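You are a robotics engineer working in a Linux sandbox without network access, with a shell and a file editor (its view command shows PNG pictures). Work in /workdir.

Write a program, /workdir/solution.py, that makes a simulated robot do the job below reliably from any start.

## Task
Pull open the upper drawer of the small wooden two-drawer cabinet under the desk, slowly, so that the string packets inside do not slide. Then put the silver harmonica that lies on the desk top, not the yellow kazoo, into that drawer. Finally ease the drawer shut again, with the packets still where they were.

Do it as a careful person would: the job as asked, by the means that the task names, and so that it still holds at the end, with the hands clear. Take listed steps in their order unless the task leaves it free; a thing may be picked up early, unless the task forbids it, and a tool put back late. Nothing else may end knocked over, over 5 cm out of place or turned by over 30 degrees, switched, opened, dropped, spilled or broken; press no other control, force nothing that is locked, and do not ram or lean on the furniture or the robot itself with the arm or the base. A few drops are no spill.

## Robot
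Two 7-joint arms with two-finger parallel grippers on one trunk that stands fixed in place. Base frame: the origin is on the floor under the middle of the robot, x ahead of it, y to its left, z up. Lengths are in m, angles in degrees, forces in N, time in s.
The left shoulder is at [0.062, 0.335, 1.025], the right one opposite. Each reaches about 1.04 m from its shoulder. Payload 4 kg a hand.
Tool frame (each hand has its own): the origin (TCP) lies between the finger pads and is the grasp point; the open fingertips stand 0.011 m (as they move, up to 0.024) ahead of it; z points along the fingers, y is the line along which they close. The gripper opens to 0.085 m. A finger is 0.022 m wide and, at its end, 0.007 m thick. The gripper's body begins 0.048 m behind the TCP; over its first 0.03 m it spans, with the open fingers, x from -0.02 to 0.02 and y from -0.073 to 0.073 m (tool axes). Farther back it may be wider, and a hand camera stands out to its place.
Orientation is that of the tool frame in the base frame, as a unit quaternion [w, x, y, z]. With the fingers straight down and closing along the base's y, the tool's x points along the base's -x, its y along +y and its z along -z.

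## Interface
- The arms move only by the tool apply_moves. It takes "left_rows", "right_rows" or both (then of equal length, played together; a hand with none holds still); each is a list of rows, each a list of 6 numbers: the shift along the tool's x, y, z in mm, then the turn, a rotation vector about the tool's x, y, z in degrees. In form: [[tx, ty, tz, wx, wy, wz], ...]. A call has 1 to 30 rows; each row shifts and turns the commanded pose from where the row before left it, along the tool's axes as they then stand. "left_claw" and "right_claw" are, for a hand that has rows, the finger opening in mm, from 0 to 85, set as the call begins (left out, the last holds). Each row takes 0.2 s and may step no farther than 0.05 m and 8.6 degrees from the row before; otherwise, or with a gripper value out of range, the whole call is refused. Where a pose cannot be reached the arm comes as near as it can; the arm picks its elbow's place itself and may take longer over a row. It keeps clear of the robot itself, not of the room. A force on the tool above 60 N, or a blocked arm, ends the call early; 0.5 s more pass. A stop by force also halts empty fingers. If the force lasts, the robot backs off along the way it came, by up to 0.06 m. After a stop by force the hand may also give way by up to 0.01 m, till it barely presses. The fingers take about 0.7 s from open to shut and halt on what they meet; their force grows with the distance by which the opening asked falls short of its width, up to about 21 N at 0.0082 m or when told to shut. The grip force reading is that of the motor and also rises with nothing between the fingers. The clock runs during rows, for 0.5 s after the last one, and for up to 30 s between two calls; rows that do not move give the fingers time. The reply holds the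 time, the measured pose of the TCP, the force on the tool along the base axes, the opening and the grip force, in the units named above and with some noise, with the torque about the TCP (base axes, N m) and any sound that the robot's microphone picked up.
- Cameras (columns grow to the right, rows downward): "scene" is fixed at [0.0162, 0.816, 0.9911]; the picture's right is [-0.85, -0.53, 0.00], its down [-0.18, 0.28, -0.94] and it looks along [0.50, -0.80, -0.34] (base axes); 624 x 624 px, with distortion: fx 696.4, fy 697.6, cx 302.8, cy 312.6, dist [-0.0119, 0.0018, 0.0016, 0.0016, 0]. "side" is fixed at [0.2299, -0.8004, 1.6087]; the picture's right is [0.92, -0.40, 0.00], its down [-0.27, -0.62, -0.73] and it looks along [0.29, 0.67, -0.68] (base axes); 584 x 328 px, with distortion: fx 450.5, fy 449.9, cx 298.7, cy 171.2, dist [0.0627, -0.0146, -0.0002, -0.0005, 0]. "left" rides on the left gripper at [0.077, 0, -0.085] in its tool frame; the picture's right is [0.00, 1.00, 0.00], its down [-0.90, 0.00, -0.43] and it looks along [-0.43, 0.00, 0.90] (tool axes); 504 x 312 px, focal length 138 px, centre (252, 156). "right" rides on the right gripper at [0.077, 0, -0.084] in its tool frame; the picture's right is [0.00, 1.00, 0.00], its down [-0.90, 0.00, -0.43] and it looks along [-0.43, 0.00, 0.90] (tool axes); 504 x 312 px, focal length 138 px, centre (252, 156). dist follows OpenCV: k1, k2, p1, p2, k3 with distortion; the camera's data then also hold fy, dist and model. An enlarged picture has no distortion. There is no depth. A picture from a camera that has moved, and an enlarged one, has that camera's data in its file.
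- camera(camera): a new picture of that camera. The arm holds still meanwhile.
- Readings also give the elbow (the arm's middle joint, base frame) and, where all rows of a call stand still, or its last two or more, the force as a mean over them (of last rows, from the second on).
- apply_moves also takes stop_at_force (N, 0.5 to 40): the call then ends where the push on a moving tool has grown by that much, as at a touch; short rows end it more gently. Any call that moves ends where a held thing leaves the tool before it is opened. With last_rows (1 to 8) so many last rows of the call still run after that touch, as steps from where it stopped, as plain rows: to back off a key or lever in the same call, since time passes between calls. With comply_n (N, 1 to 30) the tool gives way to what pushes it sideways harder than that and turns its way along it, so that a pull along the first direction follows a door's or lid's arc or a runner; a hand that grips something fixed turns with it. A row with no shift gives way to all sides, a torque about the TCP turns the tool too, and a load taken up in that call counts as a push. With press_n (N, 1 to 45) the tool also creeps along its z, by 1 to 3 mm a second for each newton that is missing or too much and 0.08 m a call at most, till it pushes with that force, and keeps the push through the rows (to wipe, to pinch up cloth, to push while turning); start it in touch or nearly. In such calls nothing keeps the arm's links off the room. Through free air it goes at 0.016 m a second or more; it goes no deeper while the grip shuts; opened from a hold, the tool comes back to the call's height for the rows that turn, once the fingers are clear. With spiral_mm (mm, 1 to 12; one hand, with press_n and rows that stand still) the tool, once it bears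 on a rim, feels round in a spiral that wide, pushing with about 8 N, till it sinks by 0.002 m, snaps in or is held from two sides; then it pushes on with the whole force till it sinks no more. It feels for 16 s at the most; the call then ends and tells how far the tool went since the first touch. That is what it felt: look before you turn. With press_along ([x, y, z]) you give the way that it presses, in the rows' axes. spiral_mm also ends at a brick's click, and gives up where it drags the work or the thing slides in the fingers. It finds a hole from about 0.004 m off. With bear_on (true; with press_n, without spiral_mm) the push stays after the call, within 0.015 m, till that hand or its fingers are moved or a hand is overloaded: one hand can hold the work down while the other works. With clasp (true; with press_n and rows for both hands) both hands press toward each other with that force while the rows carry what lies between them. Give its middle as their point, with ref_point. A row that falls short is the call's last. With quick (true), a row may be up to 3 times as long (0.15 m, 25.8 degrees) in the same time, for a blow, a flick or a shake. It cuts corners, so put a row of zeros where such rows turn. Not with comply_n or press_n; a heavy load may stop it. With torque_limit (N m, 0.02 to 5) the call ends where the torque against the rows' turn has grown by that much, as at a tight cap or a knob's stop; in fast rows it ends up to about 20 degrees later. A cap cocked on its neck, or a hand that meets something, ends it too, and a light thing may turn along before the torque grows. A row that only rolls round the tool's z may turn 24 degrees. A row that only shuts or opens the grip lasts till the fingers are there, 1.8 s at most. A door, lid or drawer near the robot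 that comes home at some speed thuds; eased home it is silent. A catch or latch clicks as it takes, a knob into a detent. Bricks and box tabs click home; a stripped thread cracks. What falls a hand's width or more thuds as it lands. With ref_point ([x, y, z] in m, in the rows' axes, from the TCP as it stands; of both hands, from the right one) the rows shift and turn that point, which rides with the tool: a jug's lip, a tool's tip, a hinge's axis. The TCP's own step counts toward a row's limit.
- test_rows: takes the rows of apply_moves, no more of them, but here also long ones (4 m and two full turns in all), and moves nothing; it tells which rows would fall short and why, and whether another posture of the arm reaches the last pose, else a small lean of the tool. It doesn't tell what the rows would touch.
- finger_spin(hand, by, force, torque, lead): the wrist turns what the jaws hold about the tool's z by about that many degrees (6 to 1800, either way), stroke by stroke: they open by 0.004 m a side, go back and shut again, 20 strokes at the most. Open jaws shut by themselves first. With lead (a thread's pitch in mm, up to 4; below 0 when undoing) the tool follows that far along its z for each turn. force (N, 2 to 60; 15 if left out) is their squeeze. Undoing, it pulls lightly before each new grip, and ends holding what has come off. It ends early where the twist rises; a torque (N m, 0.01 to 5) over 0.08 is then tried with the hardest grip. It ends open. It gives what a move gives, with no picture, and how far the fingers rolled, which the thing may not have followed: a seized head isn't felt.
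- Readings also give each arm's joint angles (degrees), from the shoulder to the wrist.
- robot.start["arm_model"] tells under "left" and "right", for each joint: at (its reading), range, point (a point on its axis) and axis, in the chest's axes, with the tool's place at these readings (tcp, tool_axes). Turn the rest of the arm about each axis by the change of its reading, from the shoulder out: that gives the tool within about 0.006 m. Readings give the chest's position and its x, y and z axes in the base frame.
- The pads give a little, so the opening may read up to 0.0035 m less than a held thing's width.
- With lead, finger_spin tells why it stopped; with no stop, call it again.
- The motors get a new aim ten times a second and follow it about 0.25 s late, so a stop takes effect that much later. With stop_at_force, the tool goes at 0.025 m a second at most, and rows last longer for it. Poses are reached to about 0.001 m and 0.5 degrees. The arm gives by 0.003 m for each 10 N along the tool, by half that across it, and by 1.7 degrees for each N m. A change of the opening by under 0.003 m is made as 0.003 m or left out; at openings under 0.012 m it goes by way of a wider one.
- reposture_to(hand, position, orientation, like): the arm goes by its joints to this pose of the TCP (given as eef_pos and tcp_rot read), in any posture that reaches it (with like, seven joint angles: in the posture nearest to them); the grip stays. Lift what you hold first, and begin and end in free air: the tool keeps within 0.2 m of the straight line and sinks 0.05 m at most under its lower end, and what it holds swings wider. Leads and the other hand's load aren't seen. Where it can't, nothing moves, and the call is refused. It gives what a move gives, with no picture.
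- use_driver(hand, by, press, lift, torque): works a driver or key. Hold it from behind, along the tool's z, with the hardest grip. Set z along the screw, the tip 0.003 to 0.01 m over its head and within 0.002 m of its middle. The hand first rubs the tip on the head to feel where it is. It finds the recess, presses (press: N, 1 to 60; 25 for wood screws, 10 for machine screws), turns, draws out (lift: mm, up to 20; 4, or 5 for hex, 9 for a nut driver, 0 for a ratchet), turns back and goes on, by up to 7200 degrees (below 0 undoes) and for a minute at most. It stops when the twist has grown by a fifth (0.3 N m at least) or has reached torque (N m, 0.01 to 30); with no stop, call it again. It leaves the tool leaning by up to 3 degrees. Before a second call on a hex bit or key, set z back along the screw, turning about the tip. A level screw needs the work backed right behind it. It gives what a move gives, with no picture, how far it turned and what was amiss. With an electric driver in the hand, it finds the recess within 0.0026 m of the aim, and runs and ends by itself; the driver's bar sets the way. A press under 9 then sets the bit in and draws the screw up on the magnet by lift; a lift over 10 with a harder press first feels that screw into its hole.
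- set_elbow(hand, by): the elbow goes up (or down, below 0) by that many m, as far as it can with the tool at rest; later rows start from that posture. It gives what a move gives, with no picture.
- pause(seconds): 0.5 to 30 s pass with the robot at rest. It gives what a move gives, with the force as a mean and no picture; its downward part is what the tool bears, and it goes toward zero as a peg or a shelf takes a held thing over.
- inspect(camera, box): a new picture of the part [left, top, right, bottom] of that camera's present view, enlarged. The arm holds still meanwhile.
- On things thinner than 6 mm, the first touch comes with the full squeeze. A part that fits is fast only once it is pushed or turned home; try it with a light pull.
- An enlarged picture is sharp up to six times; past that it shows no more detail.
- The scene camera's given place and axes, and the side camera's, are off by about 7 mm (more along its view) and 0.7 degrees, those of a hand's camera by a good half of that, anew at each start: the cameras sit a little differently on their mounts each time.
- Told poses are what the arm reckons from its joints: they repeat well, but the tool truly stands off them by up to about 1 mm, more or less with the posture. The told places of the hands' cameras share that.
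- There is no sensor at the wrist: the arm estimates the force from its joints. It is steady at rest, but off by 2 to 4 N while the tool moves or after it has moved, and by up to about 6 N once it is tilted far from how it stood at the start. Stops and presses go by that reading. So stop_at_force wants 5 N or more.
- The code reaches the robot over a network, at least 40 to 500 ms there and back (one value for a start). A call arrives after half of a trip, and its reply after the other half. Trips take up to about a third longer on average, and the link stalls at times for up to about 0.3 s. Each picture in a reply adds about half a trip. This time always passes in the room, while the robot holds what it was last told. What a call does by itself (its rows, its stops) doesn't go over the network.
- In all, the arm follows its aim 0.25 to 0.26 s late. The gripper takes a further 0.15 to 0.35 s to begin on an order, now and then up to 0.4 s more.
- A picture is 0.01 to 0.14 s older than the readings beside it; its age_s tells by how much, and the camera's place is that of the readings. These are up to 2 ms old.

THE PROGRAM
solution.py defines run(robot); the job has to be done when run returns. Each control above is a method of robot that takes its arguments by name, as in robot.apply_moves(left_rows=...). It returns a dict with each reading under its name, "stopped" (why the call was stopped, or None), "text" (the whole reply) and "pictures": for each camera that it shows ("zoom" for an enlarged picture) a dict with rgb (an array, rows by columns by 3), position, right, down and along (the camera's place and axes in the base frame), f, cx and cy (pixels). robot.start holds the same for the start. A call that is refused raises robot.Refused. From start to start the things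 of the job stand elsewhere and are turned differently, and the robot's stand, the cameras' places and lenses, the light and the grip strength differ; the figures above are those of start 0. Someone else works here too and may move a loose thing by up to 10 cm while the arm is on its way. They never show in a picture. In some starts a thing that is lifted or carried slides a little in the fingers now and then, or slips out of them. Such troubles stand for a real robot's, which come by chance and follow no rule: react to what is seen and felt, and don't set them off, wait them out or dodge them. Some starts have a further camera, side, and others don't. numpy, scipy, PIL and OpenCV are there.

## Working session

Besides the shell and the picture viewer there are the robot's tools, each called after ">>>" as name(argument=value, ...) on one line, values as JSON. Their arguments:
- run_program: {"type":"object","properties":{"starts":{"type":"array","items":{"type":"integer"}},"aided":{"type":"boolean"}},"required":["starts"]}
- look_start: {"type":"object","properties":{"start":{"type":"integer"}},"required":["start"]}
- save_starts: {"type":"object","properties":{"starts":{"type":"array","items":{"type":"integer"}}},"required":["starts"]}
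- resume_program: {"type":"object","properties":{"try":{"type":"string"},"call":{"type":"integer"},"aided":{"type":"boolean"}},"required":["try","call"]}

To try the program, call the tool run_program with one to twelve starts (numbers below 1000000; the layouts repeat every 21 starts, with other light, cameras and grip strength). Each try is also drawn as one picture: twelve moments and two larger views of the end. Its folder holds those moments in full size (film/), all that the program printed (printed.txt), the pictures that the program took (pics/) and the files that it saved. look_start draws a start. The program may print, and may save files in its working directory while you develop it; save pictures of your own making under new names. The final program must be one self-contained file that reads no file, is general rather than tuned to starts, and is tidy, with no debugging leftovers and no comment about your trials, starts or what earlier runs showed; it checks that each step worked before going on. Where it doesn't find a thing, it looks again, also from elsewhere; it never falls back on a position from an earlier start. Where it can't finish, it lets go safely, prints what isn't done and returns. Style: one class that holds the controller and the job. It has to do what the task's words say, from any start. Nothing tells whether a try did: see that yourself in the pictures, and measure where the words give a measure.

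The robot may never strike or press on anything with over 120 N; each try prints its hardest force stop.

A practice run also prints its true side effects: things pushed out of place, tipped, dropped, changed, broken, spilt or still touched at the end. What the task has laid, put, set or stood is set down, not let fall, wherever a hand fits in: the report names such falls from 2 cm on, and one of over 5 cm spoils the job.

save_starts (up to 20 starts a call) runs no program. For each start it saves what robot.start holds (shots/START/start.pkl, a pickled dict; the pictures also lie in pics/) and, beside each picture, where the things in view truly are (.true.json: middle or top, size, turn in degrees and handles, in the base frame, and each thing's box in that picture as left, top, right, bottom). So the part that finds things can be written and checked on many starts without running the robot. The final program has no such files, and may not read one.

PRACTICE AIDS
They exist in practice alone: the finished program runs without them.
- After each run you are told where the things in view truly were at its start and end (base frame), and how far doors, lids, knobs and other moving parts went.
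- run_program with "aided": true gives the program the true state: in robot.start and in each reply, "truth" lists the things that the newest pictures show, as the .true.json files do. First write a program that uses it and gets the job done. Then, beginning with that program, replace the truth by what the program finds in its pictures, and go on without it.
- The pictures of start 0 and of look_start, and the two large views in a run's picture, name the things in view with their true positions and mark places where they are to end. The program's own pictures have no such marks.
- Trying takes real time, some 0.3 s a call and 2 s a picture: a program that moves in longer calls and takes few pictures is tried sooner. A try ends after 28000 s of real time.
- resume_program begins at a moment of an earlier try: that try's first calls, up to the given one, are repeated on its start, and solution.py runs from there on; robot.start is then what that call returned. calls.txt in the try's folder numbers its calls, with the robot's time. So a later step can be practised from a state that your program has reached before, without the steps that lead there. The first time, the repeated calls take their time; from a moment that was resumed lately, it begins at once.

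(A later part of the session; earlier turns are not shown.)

```bash
cd /workdir && wc -l dev/job.py && sed -n 1,330p dev/job.py
```

```text
870 dev/job.py
"""Open the cabinet's upper drawer, lay the harmonica in it and ease it shut.

A frame is (x, y, heading in degrees) on the floor. Places in a frame are
(right, inward, up) in metres, with inward along the heading. A tool pose is
a position and a matrix whose columns are the tool's axes.
"""
import itertools

import cv2
import numpy as np
from scipy import ndimage, optimize
from scipy.spatial.transform import Rotation

HANDS = ("left", "right")
UP = np.array([0.0, 0.0, 1.0])
BASE = np.zeros(3)
PIXEL = 0.002                       # of a view from above

# The robot.
ROW_TIME = 0.2
WRIST_TO_TCP = 0.3095
REACH = 0.726                       # shoulder to wrist, with the elbow still a little bent
WIDE, AJAR = 0.085, 0.036           # finger openings
TOUCH = 6                           # N
SWING_HEIGHT = 0.9

# The furniture. The cabinet's frame is at the middle of its front, the desk's at its corner.
CABINET = ((-0.21, 0.0, 0.045), (0.21, 0.55, 0.538))
CABINET_TOP = CABINET[1][2]
DESK = ((-0.005, -0.015, 0.0), (1.2, 0.6, 0.70))
DESK_TOP = DESK[1][2]
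DESK_FLARE = 0.08                   # its front edge runs aslant
OUTSIDE = -0.2                      # this far before the cabinet a hand passes the desk's edge

# The drawer, in the frame of its front.
BAR = np.array([0.0, -0.031, 0.465])
DRAWER_FLOOR = 0.378
DRAWER_INSIDE = ((-0.18, 0.18), (0.027, 0.5))
DRAWER_WALLS = (((-0.21, 0.0, 0.0), (0.21, 0.018, 0.513)), ((-0.19, 0.0, 0.0), (0.19, 0.027, 0.48)),
                ((-0.19, 0.0, 0.0), (-0.18, 0.5, 0.48)), ((0.18, 0.0, 0.0), (0.19, 0.5, 0.48)))
PULL = 0.36
SLOW, CREEP = 0.045, 0.008          # m/s

# The things.
HARMONICA = ((-0.0135, -0.05, 0.0), (0.0135, 0.05, 0.019))
KAZOO = ((-0.012, -0.055, 0.0), (0.012, 0.055, 0.023))
PACKETS_TOP = DRAWER_FLOOR + 0.018
LIFT = 0.045


class HarmonicaJob:
    """The controller, the vision and the steps of the job."""

    def __init__(self, robot):
        self.robot = robot
        self.state = dict(robot.start)
        self.arms = robot.start["arm_model"]
        self.cabinet = self.desk = self.kazoo = None    # frames
        self.travel = 0.0                               # how far the drawer stands open
        self.puller = self.carrier = None               # the hands for the drawer and the harmonica
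        self.shut_position = self.grip_pose = None      # where the puller held the shut and the open drawer
        self.on_handle = False
        self.drawer_view = None                         # the open drawer before the harmonica goes in
        self.packets = []                               # boxes
        self.rests = {}                                 # places for the harmonica, by the hand's pitch
        self.pictures = []

    # ---------------------------------------------------------------- geometry

    @staticmethod
    def axes_of(frame):
        """The frame's right, inward and up as columns."""
        cos, sin = np.cos(np.radians(frame[2])), np.sin(np.radians(frame[2]))
        return np.array([[sin, cos, 0.0], [-cos, sin, 0.0], UP])

    def place(self, frame, points):
        """Base coordinates of places given in a frame."""
        return np.asarray(points) @ self.axes_of(frame).T + [frame[0], frame[1], 0.0]

    def local(self, frame, points):
        """Places in a frame of points given in base coordinates."""
        return (np.asarray(points) - [frame[0], frame[1], 0.0]) @ self.axes_of(frame)

    def shifted(self, frame, right, inward, turn=0.0):
        return np.array([*self.place(frame, [right, inward, 0.0])[:2], frame[2] + turn])

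    def grid(self, frame, rights, inwards, height):
        """A level grid of points, indexed by right and inward."""
        return self.place(frame, np.stack(np.broadcast_arrays(rights[:, None], inwards, height), -1))

    @staticmethod
    def at_height(point, height):
        return np.array([point[0], point[1], height])

    @staticmethod
    def pointing(heading, pitch):
        """Tool axes with the fingers along a heading, pitched down, and the camera above them."""
        return Rotation.from_euler("ZYZ", [heading, 90 + pitch, 180], degrees=True).as_matrix()

    @staticmethod
    def level(axes):
        """The level direction in which the fingers of such a tool point."""
        return np.cross(UP, axes[:, 1])

    @property
    def front(self):
        """The frame of the drawer's front."""
        return self.shifted(self.cabinet, 0.0, -self.travel)

    # ---------------------------------------------------------------- the robot's shape and reach

    @staticmethod
    def fingertip(opening):
        """How far the fingertips stand ahead of the TCP."""
        return 0.0235 - 0.013 * (opening / WIDE) ** 2.7

    def tip_depth(self, axes, opening):
        """How far the fingers' lowest edge lies under the TCP."""
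        return -self.fingertip(opening) * axes[2, 2] + 0.011 * abs(axes[2, 0])

    def hand_shape(self, opening):
        """Balls (x, y, z, radius) in tool axes: those that the hand's camera sees, and the others."""
        half, tip = opening / 2, self.fingertip(opening)
        chain = np.array([[0.006, half + 0.003, tip - 0.005, 0.005], [0.004, half + 0.007, tip - 0.035, 0.009],
                          [0.005, half + 0.023, tip - 0.05, 0.009], [0.005, 0.0555 + 0.14 * half, -0.063 - 0.58 * half, 0.009]])
        finger = np.vstack([np.linspace(a, b, 3, endpoint=False) for a, b in zip(chain, chain[1:])] + [chain[-1]])
        finger = np.vstack([finger, finger * [-1, 1, 1, 1], [0.0, 0.01 + half / 2, -0.056, 0.02]])
        camera = np.array([[0.078, 0.022, -0.092, 0.025], [0.058, 0.025, -0.145, 0.025]])
        wrist = [[0.0, 0.0, -z, 0.047] for z in np.arange(0.12, 0.36, 0.04)]
        mirror = [1, -1, 1, 1]
        return (np.vstack([finger, finger * mirror, [0.0, 0.0, -0.08, 0.042]]),
                np.vstack([camera, camera * mirror, wrist, [-0.042, 0.0, -0.095, 0.022]]))

    def gap(self, points, box):
        """Distance of points from a box (frame, low corner, high corner)."""
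        frame, low, high = box
        places = self.local(frame, points)
        return np.linalg.norm(places - np.clip(places, low, high), axis=-1)

    def clearance(self, positions, axes, opening, boxes):
        """The least gap between the boxes and the hand at any of the positions."""
        balls = np.vstack(self.hand_shape(opening))
        centres = np.asarray(positions)[:, None] + balls[:, :3] @ axes.T
        return min(((self.gap(centres, box) - balls[:, 3]).min() for box in boxes), default=np.inf)

    def from_chest(self, points):
        return self.state["chest position"] + np.asarray(points) @ np.array(self.state["chest axes"])

    def shoulder(self, hand):
        return self.from_chest(self.arms[hand]["point"][1])

    def bearing(self, hand, point):
        """The heading from a shoulder to a point."""
        x, y = np.subtract(point[:2], self.shoulder(hand)[:2])
        return np.degrees(np.arctan2(y, x))

    def stretch(self, hand, positions, axes):
        """The longest distance from shoulder to wrist that the tool needs at the positions."""
        return np.linalg.norm(positions - WRIST_TO_TCP * axes[:, 2] - self.shoulder(hand), axis=-1).max()

    def tool_at(self, hand, joints):
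        """The tool pose that joint angles give."""
        arm = self.arms[hand]
        position, axes = np.array(arm["tcp"]), np.array(arm["tool_axes"]).T
        for angle, pivot, axis in reversed(list(zip(np.subtract(joints, arm["at"]), arm["point"], arm["axis"]))):
            turn = Rotation.from_rotvec(np.multiply(axis, angle), degrees=True).as_matrix()
            position, axes = turn @ (position - pivot) + pivot, turn @ axes
        return self.from_chest(position), np.array(self.state["chest axes"]).T @ axes

    def posture(self, hand, position, axes):
        """Joint angles that reach a pose with the elbow up and the wrist little twisted."""
        def error(joints):
            reached, reached_axes = self.tool_at(hand, joints)
            turn = Rotation.from_matrix(reached_axes @ axes.T).as_rotvec()
            return np.r_[reached - position, 0.3 * turn, 1e-3 * joints[2], 1e-5 * joints[[4, 6]]]

        low, high = np.transpose(self.arms[hand]["range"])
        guesses = ([-self.bearing(hand, position), 45.0, 0.0, 100.0, 0.0, bend, 0.0] for bend in (-45.0, 45.0))
        fits = (optimize.least_squares(error, guess, bounds=(low + 5, high - 5), x_scale=30, max_nfev=60)
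                for guess in guesses)
        return min(fits, key=lambda fit: fit.cost).x

    # ---------------------------------------------------------------- moving

    def call(self, control, **arguments):
        reply = getattr(self.robot, control)(**arguments)
        self.state.update(reply)
        return reply

    def pose(self, hand):
        w, x, y, z = self.state[hand + "_tcp_rot"]
        return np.array(self.state[hand + "_eef_pos"]), Rotation.from_quat([x, y, z, w]).as_matrix()

    def opening(self, hand):
        return self.state[hand + "_gripper_width"]

    def move(self, hand, position, axes=None, speed=0.15, opening=None, **options):
        """Move in a straight line, easing in and out. Returns why the robot stopped early, if it did."""
        if opening is not None:
            options[hand + "_claw"] = 1000 * opening
        axes = self.pose(hand)[1] if axes is None else axes

        def way():
            start, start_axes = self.pose(hand)
            return start_axes.T @ (position - start), Rotation.from_matrix(start_axes.T @ axes).as_rotvec()

        shift, turn = way()
        seconds = np.pi / 2 * max(np.linalg.norm(shift) / speed, np.degrees(np.linalg.norm(turn)) / 40)
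        pieces = int(seconds / (28 * ROW_TIME)) + 1
        count = int(seconds / pieces / ROW_TIME) + 2
        for remaining in range(pieces, 0, -1):
            shift, turn = way()
            eased = (1 - np.cos(np.linspace(0, np.pi, count + 1))) / 2 / remaining
            rows = [[*Rotation.from_rotvec(-done * turn).apply(1000 * step * shift).tolist(),
                     *np.degrees(step * turn).tolist()] for done, step in zip(eased, np.diff(eased))]
            stopped = self.call("apply_moves", **{hand + "_rows": rows}, **options)["stopped"]
            if stopped:
                return stopped
        return None

    def check_arrival(self, hand, position, stopped):
        miss = np.linalg.norm(self.pose(hand)[0] - position)
        if miss > 0.012:
            raise RuntimeError(f"the {hand} hand ended {miss:.3f} m short of its goal ({stopped or 'out of reach'})")

    def go(self, hand, position, axes=None, **options):
        """A move through free air, which has to arrive."""
        self.check_arrival(hand, position, self.move(hand, position, axes, **options))

    def feel(self, hand, position, force=TOUCH, speed=0.025):
        """A slow move that ends at a touch. Returns whether it was stopped."""
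        return bool(self.move(hand, position, speed=speed, stop_at_force=force))

    def swing(self, hand, position, axes):
        """Change the arm's posture high above the furniture, then come straight down to a pose."""
        here = self.pose(hand)[0]
        if here[2] < SWING_HEIGHT - 0.03:
            self.go(hand, self.at_height(here, SWING_HEIGHT))
        above = self.at_height(position, max(position[2], SWING_HEIGHT))
        x, y, z, w = Rotation.from_matrix(axes).as_quat().tolist()
        reply = self.call("reposture_to", hand=hand, position=above.tolist(), orientation=[w, x, y, z],
                          like=self.posture(hand, above, axes).tolist())
        self.check_arrival(hand, above, reply["stopped"])
        if position[2] < SWING_HEIGHT:
            self.go(hand, position, axes, speed=0.2)

    def set_fingers(self, hand, opening):
        """Open or shut the fingers and wait for them."""
        self.call("apply_moves", **{hand + "_rows": [[0.0] * 6] * 6, hand + "_claw": 1000 * opening})

    # ---------------------------------------------------------------- pictures

    def look(self, hand):
        """A new picture from a hand's camera, with a mask of what its own fingers leave clear."""
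        return self.masked(hand, self.call("camera", camera=hand)["pictures"][hand])

    def look_closer(self, hand, picture, point, size):
        """An enlarged picture of the surroundings of a point that lies in the hand's present view."""
        shape = np.array(picture["rgb"].shape[1::-1])
        share = np.clip(size * picture["f"] / np.linalg.norm(point - picture["position"]) / shape[1], 1 / 6, 1)
        corner = np.clip(self.project(picture, point) - share * shape / 2, 0, (1 - share) * shape)
        box = [int(pixel) for pixel in (*corner, *(corner + share * shape))]
        return self.masked(hand, self.call("inspect", camera=hand, box=box)["pictures"]["zoom"])

    def masked(self, hand, picture):
        position, axes = self.pose(hand)
        balls = self.hand_shape(self.opening(hand))[0]
        centres = position + balls[:, :3] @ axes.T - picture["position"]
        rows, columns = np.indices(picture["rgb"].shape[:2])[..., None] + 0.5
        rays = ((columns - picture["cx"]) * picture["right"] + (rows - picture["cy"]) * picture["down"]
                + picture["f"] * picture["along"])
        rays /= np.linalg.norm(rays, axis=-1, keepdims=True)
        grazing = np.sqrt((centres ** 2).sum(axis=1) - (balls[:, 3] + 0.007) ** 2)
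        return dict(picture, clear=(rays @ centres.T < grazing).all(axis=-1).astype(np.uint8))

    @staticmethod
    def project(picture, points):
        """Columns and rows of base points; those behind the camera fall outside the picture."""
        rays = points - picture["position"]
        depth = np.maximum(rays @ picture["along"], 1e-4)
        return (picture["cx"] + picture["f"] * (rays @ picture["right"]) / depth,
                picture["cy"] + picture["f"] * (rays @ picture["down"]) / depth)

    def sample(self, picture, image, points):
        """Values at base points of an image made from the picture."""
        columns, rows = self.project(picture, points)
        return ndimage.map_coordinates(image, [rows - 0.5, columns - 0.5], order=1, mode="nearest")

    @staticmethod
    def colours(rgb):
        """Red, green and blue, slightly smoothed."""
        return cv2.GaussianBlur(rgb.astype(np.float32), (0, 0), 1.0).transpose(2, 0, 1) + 5

    def flatten(self, picture, corner, right, down, size, step):
        """The part of a plane that begins at the corner, as a camera facing it would show it."""
        along, offset = np.cross(right, down), corner - picture["position"]
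        across, downward = ((np.arange(round(length / step)) + 0.5) * step for length in size)
        points = corner + across[:, None] * right + downward[:, None, None] * down
        columns, rows = (np.float32(pixels - 0.5) for pixels in self.project(picture, points))
        return dict(rgb=cv2.remap(picture["rgb"], columns, rows, cv2.INTER_LINEAR, borderMode=cv2.BORDER_REPLICATE),
                    clear=cv2.remap(picture["clear"], columns, rows, cv2.INTER_NEAREST),
                    position=picture["position"], right=right, down=down, along=along,
                    f=offset @ along / step, cx=-(offset @ right) / step, cy=-(offset @ down) / step)

    def from_above(self, picture, frame, window, height):
        """A level window in a frame, seen from above with inward at the top."""
        (left, right), (near, far) = window
        axes = self.axes_of(frame)
        return self.flatten(picture, self.place(frame, [left, far, height]), axes[:, 0], -axes[:, 1],
                            (right - left, far - near), PIXEL)

    @staticmethod
    def box_edges(box, inset, axes):
        """Points on those edges of a shrunk box that run along the given axes."""
        spans = list(zip(np.add(box[0], inset), np.subtract(box[1], inset)))
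        return [point for axis in axes for point in itertools.product(
            *(np.linspace(*span, 15)[1::2] if k == axis else span for k, span in enumerate(spans)))]

    @staticmethod
    def contrast(inner, outer):
        """Probe points and weights that take the mean at the outer points from that at the inner ones."""
        weights = np.r_[np.full(len(inner), 1 / len(inner)), np.full(len(outer), -1 / len(outer))]
        return np.array([*inner, *outer]), weights

    def match(self, views, probes, frame, window, turns, step, count=1):
        """Where probes agree best with the views, as a list of (score, frame), best first.

        views are (picture, feature image) pairs; probes(margin) gives points and their
        weights. The window and the turns are searched on a grid, then the best are refined.
        """
```

```bash
cd /workdir && sed -n 330,900p dev/job.py
```

```text
        """
        def feature(points):
            return sum(self.sample(picture, image, points) for picture, image in views) / len(views)

        def cost(free, points, weights):
            return -feature(self.place(self.shifted(frame, *free), points)) @ weights

        points, weights = probes(1.2 * step)
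        pad = int(np.hypot(points[:, 0], points[:, 1]).max() / step) + 2
        rights, inwards = (np.arange(low - pad * step, high + (pad + 0.5) * step, step) for low, high in window)
        maps = {z: feature(self.grid(frame, rights, inwards, z)) for z in set(points[:, 2])}
        scores = np.zeros((len(turns), len(rights) - 2 * pad, len(inwards) - 2 * pad), np.float32)
        for score, turn in zip(scores, turns):
            cells = np.rint(self.place((0, 0, 90 + turn), points)[:, :2] / step).astype(int) + pad
            for (i, j), z, weight in zip(cells, points[:, 2], weights.tolist()):
                score += weight * maps[z][i:i + score.shape[0], j:j + score.shape[1]]
        peaks = np.argwhere(scores == ndimage.maximum_filter(scores, size=(9, 13, 13)))
        found = []
        for k, i, j in peaks[np.argsort(-scores[tuple(peaks.T)])[:count]]:
            free = np.array([rights[i + pad], inwards[j + pad], turns[k]])[:3 if len(turns) > 1 else 2]
            for margin in (step, 0.5 * step):
                simplex = np.vstack([free, free + np.diag([margin, margin, 2.0][:len(free)])])
                free = optimize.minimize(cost, free, probes(margin), method="Nelder-Mead",
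                                         options=dict(initial_simplex=simplex, xatol=0.01, fatol=1e-3)).x
            found.append((-cost(free, *probes(step)), self.shifted(frame, *free)))
        return sorted(found, key=lambda entry: -entry[0])

    # ---------------------------------------------------------------- finding things

    def cabinets_in(self, pictures):
        """Frames in which a wooden box of the cabinet's size stands out from the floor, best first."""
        def outline(inset):
            return [point for point in self.box_edges(CABINET, inset, (0, 1, 2)) if point[1] < CABINET[1][1] - 0.02]

        views = []
        for picture in pictures:
            _, green, blue = self.colours(picture["rgb"])
            views.append((picture, np.clip((green - blue) / (green + blue) / 0.15, -1, 1)))
        found = self.match(views, lambda margin: self.contrast(outline(margin), outline(-margin)),
                           BASE, ((-0.8, 0.8), (0.2, 1.2)), np.arange(-120, 121, 4), 0.0125, count=4)
        return [frame for score, frame in found if score > 0.35]

    def front_in(self, picture, front, slack):
        """The frame of the drawer's front near the given one, by the edges of its handle, or None."""
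        flat = self.flatten(picture, self.place(front, BAR + [-0.16, 0, 0.16]),
                            self.axes_of(front)[:, 0], -UP, (0.32, 0.32), 0.001)
        shade = np.log(self.colours(flat["rgb"])[1] + 5)
        edges = np.hypot(*(k * ndimage.gaussian_filter(shade, (1.0, 3.0), order=(k, 0)) for k in (1, 2)))
        edges = np.tanh(ndimage.gaussian_filter(edges, 2.0) / 0.08) * flat["clear"]
        on_bar = [BAR + [x, 0, z] for x in np.linspace(-0.044, 0.044, 9) for z in (-0.004, 0, 0.004)]
        beside = [BAR + [x, 0, z] for x in np.linspace(-0.03, 0.03, 5) for z in (-0.014, 0.014)]
        beside += [BAR + [x, 0, z] for x in (-0.085, -0.062, 0.062, 0.085) for z in (-0.004, 0, 0.004)]
        score, frame = self.match([(flat, edges)], lambda _: self.contrast(on_bar, beside),
                                  front, ((-slack, slack),) * 2, [0], 0.002)[0]
        return frame if score > 0.5 else None

    def desk_in(self, pictures):
        """The frame of the desk's corner over the cabinet, by its bright top, or None."""
        def edges(*insets):
            return [point for inset in insets for along in np.linspace(0.03, 0.3, 20)
                    for point in ((along, inset - DESK_FLARE * along, DESK_TOP), (inset, along, DESK_TOP))]

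        views = []
        over_cabinet = self.grid(self.cabinet, np.linspace(0, 0.4, 20), np.linspace(-0.1, 0.3, 20), DESK_TOP)
        for picture in pictures:
            light = self.colours(picture["rgb"]).sum(axis=0)
            level = np.percentile(self.sample(picture, light, over_cabinet), 85)
            views.append((picture, np.minimum(light / level, 1.0) ** 2))
        probes = self.contrast(edges(0.005, 0.015, 0.025), edges(-0.005, -0.015, -0.025))
        score, frame = self.match(views, lambda _: probes, self.cabinet, ((-0.12, 0.15), (-0.2, 0.05)), [0], 0.005)[0]
        return frame if score > 0.15 else None

    def lying_in(self, view, box, frame, window, height):
        """The frame of a long box that lies at a height and shows in a view's feature image, or None."""
        box = np.add(box, height * UP)

        def probes(margin):
            return self.contrast(self.box_edges(box, margin, (0, 1)), self.box_edges(box, -margin, (0, 1)))

        score, found = self.match([view], probes, frame, window, np.arange(0, 180, 6), 0.004, count=3)[0]
        return found if score > 0.3 else None

    def things_in(self, picture, frame, window, height, before=None, flare=0.0):
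        """Frames of the harmonica and the kazoo in a level window, each None if it isn't seen.

        The harmonica is darker or greyer than the ground, the kazoo yellower. The ground is
        what surrounds them, or else what a picture taken before shows there. The window's
        near side comes forward by flare for each metre to the right.
        """
        around = np.add(window, (-0.1, 0.1))
        flat = self.from_above(picture, frame, around, height)
        if before is None:
            nearest = ndimage.distance_transform_edt(flat["clear"] == 0, return_distances=False, return_indices=True)
            ground = cv2.medianBlur(flat["rgb"][tuple(nearest)], 61)
        else:
            ground = self.from_above(before, frame, around, height)["rgb"]
        rows, columns = np.indices(flat["clear"].shape)
        right, inward = around[0, 0] + PIXEL * columns, around[1, 1] - PIXEL * rows
        counts = flat["clear"] * (right > window[0][0]) * (inward > window[1][0] - flare * right)
        colours, ground = self.colours(flat["rgb"]), self.colours(ground)
        _, greener, bluer = colours / colours[0] - ground / ground[0]
        features = ((1 - colours[0] / ground[0]) / 0.35 + bluer / 0.3, (2 * greener - bluer) / 0.2)
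        window = np.add(window, ((0, 0), (-flare * window[0][1], 0)))
        return [self.lying_in((flat, np.clip(feature, 0, 1) * counts), box, frame, window, height)
                for feature, box in zip(features, (HARMONICA, KAZOO))]

    def drawer_window(self):
        """The part of the drawer's inside that stands out of the cabinet."""
        return np.array([DRAWER_INSIDE[0], (DRAWER_INSIDE[1][0], self.travel + 0.02)])

    def packets_in(self, picture):
        """Boxes around the coloured packets on the drawer's pale floor."""
        window = self.drawer_window()
        tint = np.log(self.colours(self.from_above(picture, self.front, window, PACKETS_TOP)["rgb"]))
        tint -= tint.mean(axis=0)
        coloured = np.uint8(np.ptp(tint - np.median(tint, axis=(1, 2), keepdims=True), axis=0) > 0.3)
        coloured = cv2.morphologyEx(coloured, cv2.MORPH_OPEN, np.ones((5, 5)))
        groups, _ = ndimage.label(cv2.dilate(coloured, np.ones((31, 31))))
        boxes = []
        for rows, columns in ndimage.find_objects(groups * coloured):
            right = window[0, 0] + PIXEL * np.array([columns.start, columns.stop])
            inward = window[1, 1] - PIXEL * np.array([rows.stop, rows.start])
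            if min(np.ptp(right), np.ptp(inward)) > 0.03:
                boxes.append((self.front, (right[0], inward[0], 0.0), (right[1], inward[1], PACKETS_TOP)))
        return boxes

    # ---------------------------------------------------------------- the drawer

    def find_cabinet(self):
        """Find the cabinet by its outline, and tell its front by the handle."""
        pictures = {hand: self.masked(hand, self.robot.start["pictures"][hand]) for hand in HANDS}
        for heading, pitch in ((0, 65), (35, 55), (-35, 55), (None, None)):
            for guess in self.cabinets_in(pictures.values()):
                def facing(hand):
                    offset = self.local(guess, pictures[hand]["position"]) - BAR
                    return -offset[1] / np.linalg.norm(offset)

                hand = max(HANDS, key=facing)
                if facing(hand) > 0.15:
                    closer = self.look_closer(hand, pictures[hand], self.place(guess, BAR), 0.35)
                    self.cabinet = self.front_in(closer, guess, 0.04)
                    if self.cabinet is not None:
                        self.pictures = list(pictures.values())
                        return
            if heading is not None:
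                for hand in HANDS:
                    view = self.at_height(self.shoulder(hand) * [1, 0.7, 1] + [0.4, 0, 0], SWING_HEIGHT + 0.05)
                    self.swing(hand, view, self.pointing(heading, pitch))
                pictures = {hand: self.look(hand) for hand in HANDS}
        raise RuntimeError("the cabinet was not found")

    def handle_axes(self, hand):
        """Tool axes that take the bar from above and below, as squarely as the reach allows, or None."""
        for slant in sorted(range(-40, 41, 5), key=abs):
            axes = self.pointing(self.cabinet[2], 35) @ Rotation.from_euler("ZY", [90, slant], degrees=True).as_matrix()
            if self.stretch(hand, self.place(self.cabinet, BAR) - 0.006 * axes[:, 2], axes) < REACH + 0.005:
                return axes
        return None

    def choose_hands(self):
        """The arm in line with the drawer pulls it, if it reaches; the one beside it carries."""
        in_line, self.carrier = sorted(HANDS, key=lambda hand: abs(self.local(self.cabinet, self.shoulder(hand))[0]))
        self.puller = next((hand for hand in (in_line, self.carrier) if self.handle_axes(hand) is not None), None)
        if self.puller is None:
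            raise RuntimeError("neither hand reaches the handle")

    def way_to_handle(self, axes):
        """Points that lead from beside the desk's edge to just before the handle."""
        before = self.place(self.front, BAR) - 0.075 * axes[:, 2]
        over_front = [self.at_height(before + 0.03 * axes[:, 2], 0.575)] if self.travel > 0.05 else []
        return [self.place(self.cabinet, [0.0, OUTSIDE, 0.6]), *over_front, before]

    def take_handle(self):
        hand, axes = self.puller, self.handle_axes(self.puller)
        inward = self.axes_of(self.cabinet)[:, 1]
        first, *others = self.way_to_handle(axes)
        self.swing(hand, first, axes)
        for point in others:
            self.go(hand, point, axes, speed=0.12, opening=0.03)
        for aside in (0.0, 0.02, -0.02):
            if aside:
                self.go(hand, others[-1] + aside * axes[:, 0] - 0.02 * axes[:, 2], axes, speed=0.06)
            front = self.front_in(self.look(hand), self.front, 0.025)
            if front is None:
                continue
            grip = self.place(front, BAR) - 0.006 * axes[:, 2]
            self.go(hand, grip - 0.035 * axes[:, 2] - 0.003 * inward, axes, speed=0.08)
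            if not self.feel(hand, grip - 0.003 * inward):
                if self.grip_pose is not None:
                    grip = self.grip_pose
                elif self.feel(hand, grip + 0.02 * inward, speed=0.015):
                    grip = self.pose(hand)[0] - 0.003 * inward
                self.move(hand, grip, axes, speed=0.02)
                self.set_fingers(hand, 0.0)
                if self.holds_bar():
                    self.on_handle = True
                    if self.grip_pose is None:
                        self.shut_position = self.pose(hand)[0]
                        self.cabinet = np.array([*self.place(front, self.local(front, grip + 0.006 * axes[:, 2]) - BAR)[:2],
                                                 front[2]])
                    return
                self.set_fingers(hand, 0.03)
            self.go(hand, self.pose(hand)[0] - 0.05 * axes[:, 2], speed=0.05)
        raise RuntimeError("the handle could not be gripped")

    def holds_bar(self):
        return 0.005 < self.opening(self.puller) < 0.014

    def slide_drawer(self, position, **options):
        """Move the hand that holds the handle and keep track of the drawer."""
        stopped = self.move(self.puller, position, **options)
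        self.grip_pose = self.pose(self.puller)[0]
        self.travel = (self.shut_position - self.grip_pose) @ self.axes_of(self.cabinet)[:, 1]
        if not self.holds_bar():
            raise RuntimeError("the handle slipped from the fingers")
        return stopped

    def release_handle(self):
        """Let go of the handle and take the hand out to beside the desk's edge."""
        hand = self.puller
        self.set_fingers(hand, 0.03)
        self.on_handle = False
        position, axes = self.pose(hand)
        self.move(hand, position - 0.045 * axes[:, 2], speed=0.05, stop_at_force=12)
        for point in self.way_to_handle(axes)[-2::-1]:
            self.go(hand, point, speed=0.1)

    def open_drawer(self):
        self.find_cabinet()
        self.choose_hands()
        self.park(next(hand for hand in HANDS if hand != self.puller))
        self.take_handle()
        inward = self.axes_of(self.cabinet)[:, 1]
        for _ in range(3):
            self.slide_drawer(self.pose(self.puller)[0] - (PULL - self.travel) * inward, speed=SLOW, comply_n=8)
            if self.travel > PULL - 0.02:
                break
        if self.travel < PULL - 0.05:
            raise RuntimeError(f"the drawer came out by only {self.travel:.2f} m")

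    def shut_drawer(self):
        if not self.on_handle:
            self.take_handle()
        inward = self.axes_of(self.cabinet)[:, 1]
        for _ in range(3):
            if self.travel > 0.03:
                self.slide_drawer(self.shut_position - 0.02 * inward, speed=SLOW, comply_n=8)
            if self.travel > 0.03:
                continue
            self.slide_drawer(self.pose(self.puller)[0] + (self.travel + 0.004) * inward, speed=CREEP, stop_at_force=12)
            if self.travel < 0.001:
                break
        self.release_handle()
        front = self.front_in(self.look(self.puller), self.cabinet, 0.05)
        if self.travel > 0.003 or (front is not None and self.local(self.cabinet, front * [1, 1, 0])[1] < -0.015):
            raise RuntimeError("the drawer still stands ajar")

    # ---------------------------------------------------------------- looking about

    def across(self, pitch):
        """Tool axes with which the carrier points across the drawer."""
        side = np.sign(self.local(self.cabinet, self.shoulder(self.carrier))[0])
        return self.pointing(self.cabinet[2] + 90 * side, pitch)

    def look_into_drawer(self, swing=False):
        axes = self.across(65)
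        position = self.place(self.cabinet, [0.0, OUTSIDE, DESK_TOP + 0.08]) - 0.12 * self.level(axes)
        if swing:
            self.swing(self.carrier, position, axes)
        else:
            self.go(self.carrier, position, axes, speed=0.2, opening=WIDE)
        return self.look(self.carrier)

    def look_over_desk(self, right, inward):
        """A picture from the carrier of the desk around a place in the cabinet's frame."""
        target = self.place(self.cabinet, [right, inward, SWING_HEIGHT])
        axes = self.pointing(self.bearing(self.carrier, target), 48)
        position = target - 0.22 * self.level(axes)
        while self.stretch(self.carrier, position, axes) > REACH - 0.03:
            position -= 0.02 * self.level(axes)
        self.go(self.carrier, position, axes, speed=0.2, opening=WIDE)
        return self.look(self.carrier)

    def survey(self):
        """See how much of the drawer's floor is free, and where the desk's corner is."""
        self.drawer_view = self.look_into_drawer(swing=True)
        taken = np.flatnonzero(self.packets_in(self.drawer_view).mean(axis=1) > 0.2)
        self.packets_begin = DRAWER_INSIDE + 0.02 + PIXEL * taken[0] if len(taken) else self.travel
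        if self.packets_begin < DRAWER_INSIDE + 0.1:
            raise RuntimeError("no free place is seen in the drawer")
        self.pictures.append(self.drawer_view)
        for target in ((0.2, 0.03), (0.1, 0.15), (0.3, -0.05)):
            self.pictures.append(self.look_over_desk(*target))
            self.desk = self.desk_in(self.pictures)
            if self.desk is not None:
                return
        raise RuntimeError("the desk's corner was not found")

    def on_desk_in(self, picture):
        """The harmonica's frame if the picture shows it on the desk; the kazoo is noted as well."""
        harmonica, kazoo = self.things_in(picture, self.desk, ((0.0, 0.65), (0.0, 0.5)), DESK_TOP, flare=DESK_FLARE)
        if kazoo is not None:
            self.kazoo = kazoo
        return harmonica

    def in_drawer_in(self, picture):
        window = ((-0.16, 0.16), (DRAWER_INSIDE, self.travel))
        return self.things_in(picture, self.front, window, DRAWER_FLOOR, before=self.drawer_view)[0]

    def search(self):
        """The harmonica's frame and the height of what it lies on, looked for from here, then elsewhere."""
        frame = self.on_desk_in(self.look(self.carrier))
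        for target in ((0.2, 0.03), (0.4, 0.0), (0.2, 0.3), None):
            if frame is not None:
                return frame, DESK_TOP
            if target:
                frame = self.on_desk_in(self.look_over_desk(*target))
        picture = self.look_into_drawer()
        frame = self.in_drawer_in(picture)
        if frame is not None:
            return frame, DRAWER_FLOOR
        frame = self.things_in(picture, self.cabinet, ((-0.2, 0.1), (0.0, 0.35)), CABINET_TOP, self.drawer_view)[0]
        if frame is not None:
            return frame, CABINET_TOP
        raise RuntimeError("the harmonica was not found")

    # ---------------------------------------------------------------- the harmonica

    def obstacles(self, height):
        """Boxes that the hand keeps off while it takes something that lies at a height."""
        if height == DESK_TOP:
            return [] if self.kazoo is None else [(self.kazoo, KAZOO[0], np.add(KAZOO[1], (DESK_TOP + 0.012) * UP))]
        if height == CABINET_TOP:
            return [(self.desk, *DESK)]
        return [(self.desk, *DESK), (self.cabinet, *CABINET), *((self.front, *wall) for wall in DRAWER_WALLS)]

    def resting_pose(self, pitch):
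        """The tool pose that lays the harmonica across the middle of the drawer's free floor."""
        axes = self.across(pitch)
        inward = min((DRAWER_INSIDE + self.packets_begin) / 2, self.travel + OUTSIDE + 0.02)
        position = self.place(self.front, [0.0, inward, DRAWER_FLOOR + 0.003 + self.tip_depth(axes, 0.027)])
        return position + 0.04 * self.level(axes), axes

    def entry(self, position, axes, height):
        """Where the hand waits, in the open, before it goes to a grip."""
        if height == DESK_TOP:
            return position + 0.06 * UP - 0.07 * self.level(axes)
        return position + LIFT * UP + axes[:, 2] * (DESK_TOP + 0.08 - LIFT - position[2]) / axes[2, 2]

    def plan_grip(self, frame, height):
        """The steepest and squarest grip across the harmonica that is in reach and clear, or None."""
        boxes = self.obstacles(height)
        choices = itertools.product(range(42, 91, 4), range(-36, 37, 4), (0, 180))
        for pitch, skew, flip in sorted(choices, key=lambda choice: abs(choice[0] - 70) / 15 + abs(choice[1]) / 10):
            heading = frame[2] + skew + flip
            if np.cos(np.radians(heading - self.bearing(self.carrier, frame))) < -0.1:
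                continue
            axes = self.pointing(heading, pitch)
            position = self.at_height(frame - 0.008 * axes[:, 2], height + 0.003 + self.tip_depth(axes, 0.027))
            way = np.vstack([np.linspace(position, position + LIFT * UP, 4),
                             np.linspace(position + LIFT * UP, self.entry(position, axes, height), 12)])
            if max(self.stretch(self.carrier, way, axes), self.stretch(self.carrier, *self.resting_pose(pitch))) > REACH:
                continue
            for spare in (0.04, 0.022):
                opening = min(0.027 + 0.0005 * abs(skew) + spare, WIDE)
                if self.clearance(way, axes, opening, boxes) > 0.003:
                    return position, axes, opening, pitch
        return None

    def plan_drag(self, frame):
        """A hand and its pose that put the shut fingertips on the harmonica, and the shift that brings it nearer."""
        top = self.at_height(frame, DESK_TOP + HARMONICA[1][2])
        shift = self.place(self.desk, [0.11, 0.1, top[2]]) - top
        shift *= np.clip(np.linalg.norm(shift), 0.04, 0.14) / np.linalg.norm(shift)
        outline = self.place(frame, self.box_edges(np.add(HARMONICA, DESK_TOP * UP), 0.0, (0, 1)))

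        def room(shift):
            swept = outline + np.linspace(0.1 * shift, shift, 10)[:, None]
            from_kazoo = min((self.gap(swept, box).min() for box in self.obstacles(DESK_TOP)), default=1.0)
            return min(from_kazoo, self.local(self.desk, top + shift)[:2].min() - 0.04, 0.008)

        shift = max((Rotation.from_euler("Z", turn, degrees=True).apply(shift) for turn in (0, 20, -20, 40, -40, 60, -60)),
                    key=room)
        for hand in sorted(HANDS, key=lambda hand: hand != self.carrier):
            for pitch in range(60, 25, -2):
                axes = self.pointing(self.bearing(hand, frame), pitch)
                position = top - self.fingertip(0.0) * axes[:, 2] + 0.011 * axes[:, 0]
                if self.stretch(hand, [position - 0.01 * UP, position + 0.03 * UP, position + shift], axes) < REACH:
                    return hand, position, axes, shift
        raise RuntimeError("the harmonica is out of reach")

    def drag(self, hand, position, axes, shift):
        """Slide the harmonica over the desk under the shut fingertips."""
        self.go(hand, position + 0.025 * UP, axes, speed=0.08, opening=0.0)
        self.feel(hand, position - 0.012 * UP, force=5, speed=0.02)
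        if abs(self.pose(hand)[0][2] - position[2] - 0.003) < 0.011:
            press = dict(press_n=7, press_along=(-axes[2]).tolist())
            self.move(hand, self.pose(hand)[0], **press)
            self.move(hand, self.pose(hand)[0] + shift, speed=0.04, **press)
        self.move(hand, self.pose(hand)[0] + 0.03 * UP, speed=0.05)

    def draw_back(self, hand):
        """From just over the desk, go to where the hand's camera has a clear view of that place."""
        position, axes = self.pose(hand)
        self.go(hand, self.at_height(position - 0.07 * self.level(axes), DESK_TOP + 0.09), speed=0.1, opening=WIDE)

    def holds_harmonica(self):
        return 0.014 < self.opening(self.carrier) < 0.033

    def grip(self, position, axes, opening):
        """Go down around the harmonica and shut the fingers. Returns whether they hold it."""
        hand = self.carrier
        self.go(hand, position + LIFT * UP, axes, speed=0.1, opening=opening)
        if self.feel(hand, position):
            if self.pose(hand)[0][2] > position[2] + 0.006:
                return False
            self.move(hand, self.pose(hand)[0] + 0.003 * UP, speed=0.02)
        self.set_fingers(hand, 0.0)
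        return self.holds_harmonica()

    def carry(self, pitch, height):
        """Take the held harmonica to the drawer, always over furniture, and lower it till it rests."""
        hand = self.carrier
        lifted, held_axes = self.pose(hand)
        lifted = lifted + LIFT * UP
        rest, axes = self.resting_pose(pitch)
        if height == DESK_TOP:
            via = self.place(self.desk, [0.05, 0.08, lifted[2]])
        else:
            via = self.place(self.front, [self.local(self.front, lifted)[0], self.local(self.front, rest)[1], lifted[2]])
        for position, turned, speed in ((lifted, held_axes, 0.05), (via, axes, 0.12),
                                        (self.at_height(rest, lifted[2]), axes, 0.12), (rest + LIFT * UP, axes, 0.1)):
            stopped = self.move(hand, position, turned, speed=speed)
            if not self.holds_harmonica() or stopped:
                self.set_fingers(hand, 0.0)
                if not self.holds_harmonica():
                    return False
            self.check_arrival(hand, position, stopped)
        for force in (5, 10):
            self.feel(hand, rest - 0.005 * UP, force=force, speed=0.02)
            if self.pose(hand)[0][2] < rest[2] + 0.005:
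                break
        return self.holds_harmonica()

    def leave_drawer(self):
        """Take the carrier out to above the desk's level, by the middle of the free floor."""
        hand = self.carrier
        position = self.pose(hand)[0]
        rest = self.resting_pose(60)[0]
        if position[2] < DRAWER_FLOOR + 0.06:
            position = self.at_height(position, DRAWER_FLOOR + 0.075)
            self.go(hand, position, speed=0.05)
        if np.linalg.norm((position - rest)[:2]) > 0.02:
            self.go(hand, self.at_height(rest, position[2]), speed=0.08)
        self.go(hand, self.at_height(rest, DESK_TOP + 0.08))

    def bring_nearer(self, frame):
        """Drag the harmonica to where the carrier can grip it, once a close look confirms its place."""
        hand, position, axes, _ = self.plan_drag(frame)
        view = self.entry(position, axes, DESK_TOP)
        if hand == self.carrier:
            self.go(hand, view, axes, opening=WIDE)
        else:
            if self.on_handle:
                self.release_handle()
            self.park(self.carrier)
            self.swing(hand, view, axes)
            self.set_fingers(hand, WIDE)
        frame = self.on_desk_in(self.look(hand))
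        if frame is not None:
            plan = self.plan_drag(frame)
            if plan[0] == hand:
                self.drag(*plan)
                self.draw_back(hand)
        if hand != self.carrier:
            self.park(hand)

    def park(self, hand):
        """Hold a hand up before its shoulder, out of the other's way."""
        position = self.at_height(self.shoulder(hand) + [0.45, 0.0, 0.0], SWING_HEIGHT + 0.05)
        self.swing(hand, position, self.pointing(0, 65))

    def put_harmonica_in(self):
        hand = self.carrier
        if self.puller == hand:
            self.release_handle()
        self.survey()
        frame, height = self.search()
        for _ in range(20):
            plan = self.plan_grip(frame, height)
            if plan is None:
                if height != DESK_TOP:
                    raise RuntimeError("the harmonica fell where the fingers do not fit")
                self.bring_nearer(frame)
                frame, height = self.search()
                continue
            position, axes, opening, pitch = plan
            entry = self.entry(position, axes, height)
            self.go(hand, entry, axes, opening=WIDE if height == DESK_TOP else opening)
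            if height == DESK_TOP:
                before, (frame, height) = frame, self.search()
                plan = self.plan_grip(frame, height)
                if plan is None or np.linalg.norm(self.entry(*plan[:2], height) - self.pose(hand)[0]) > 0.035:
                    continue
                position, axes, opening, pitch = plan
            if not self.grip(position, axes, opening):
                self.set_fingers(hand, opening)
                self.go(hand, position + LIFT * UP, speed=0.05)
                self.go(hand, entry, opening=WIDE if height == DESK_TOP else opening)
            elif self.carry(pitch, height):
                self.set_fingers(hand, 0.045)
                self.leave_drawer()
                picture = self.look_into_drawer()
                if self.in_drawer_in(picture) is None:
                    print("The harmonica was set down in the drawer, but the picture does not confirm it.")
                self.park(hand)
                return
            elif self.pose(hand)[0][2] > DESK_TOP + 0.01:
                self.draw_back(hand)
            else:
                self.leave_drawer()
            frame, height = self.search()
        raise RuntimeError("the harmonica could not be held")

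    # ---------------------------------------------------------------- the job

    def work(self):
        steps = [("open the drawer", self.open_drawer),
                 ("put the harmonica in it", self.put_harmonica_in),
                 ("shut the drawer", self.shut_drawer)]
        for done, (_, step) in enumerate(steps):
            try:
                step()
            except (RuntimeError, self.robot.Refused) as trouble:
                print(f"Not done: {', '.join(name for name, _ in steps[done:])} ({trouble}).")
                return
        print("Done: the harmonica lies in the drawer and the drawer is shut.")


def run(robot):
    HarmonicaJob(robot).work()
```

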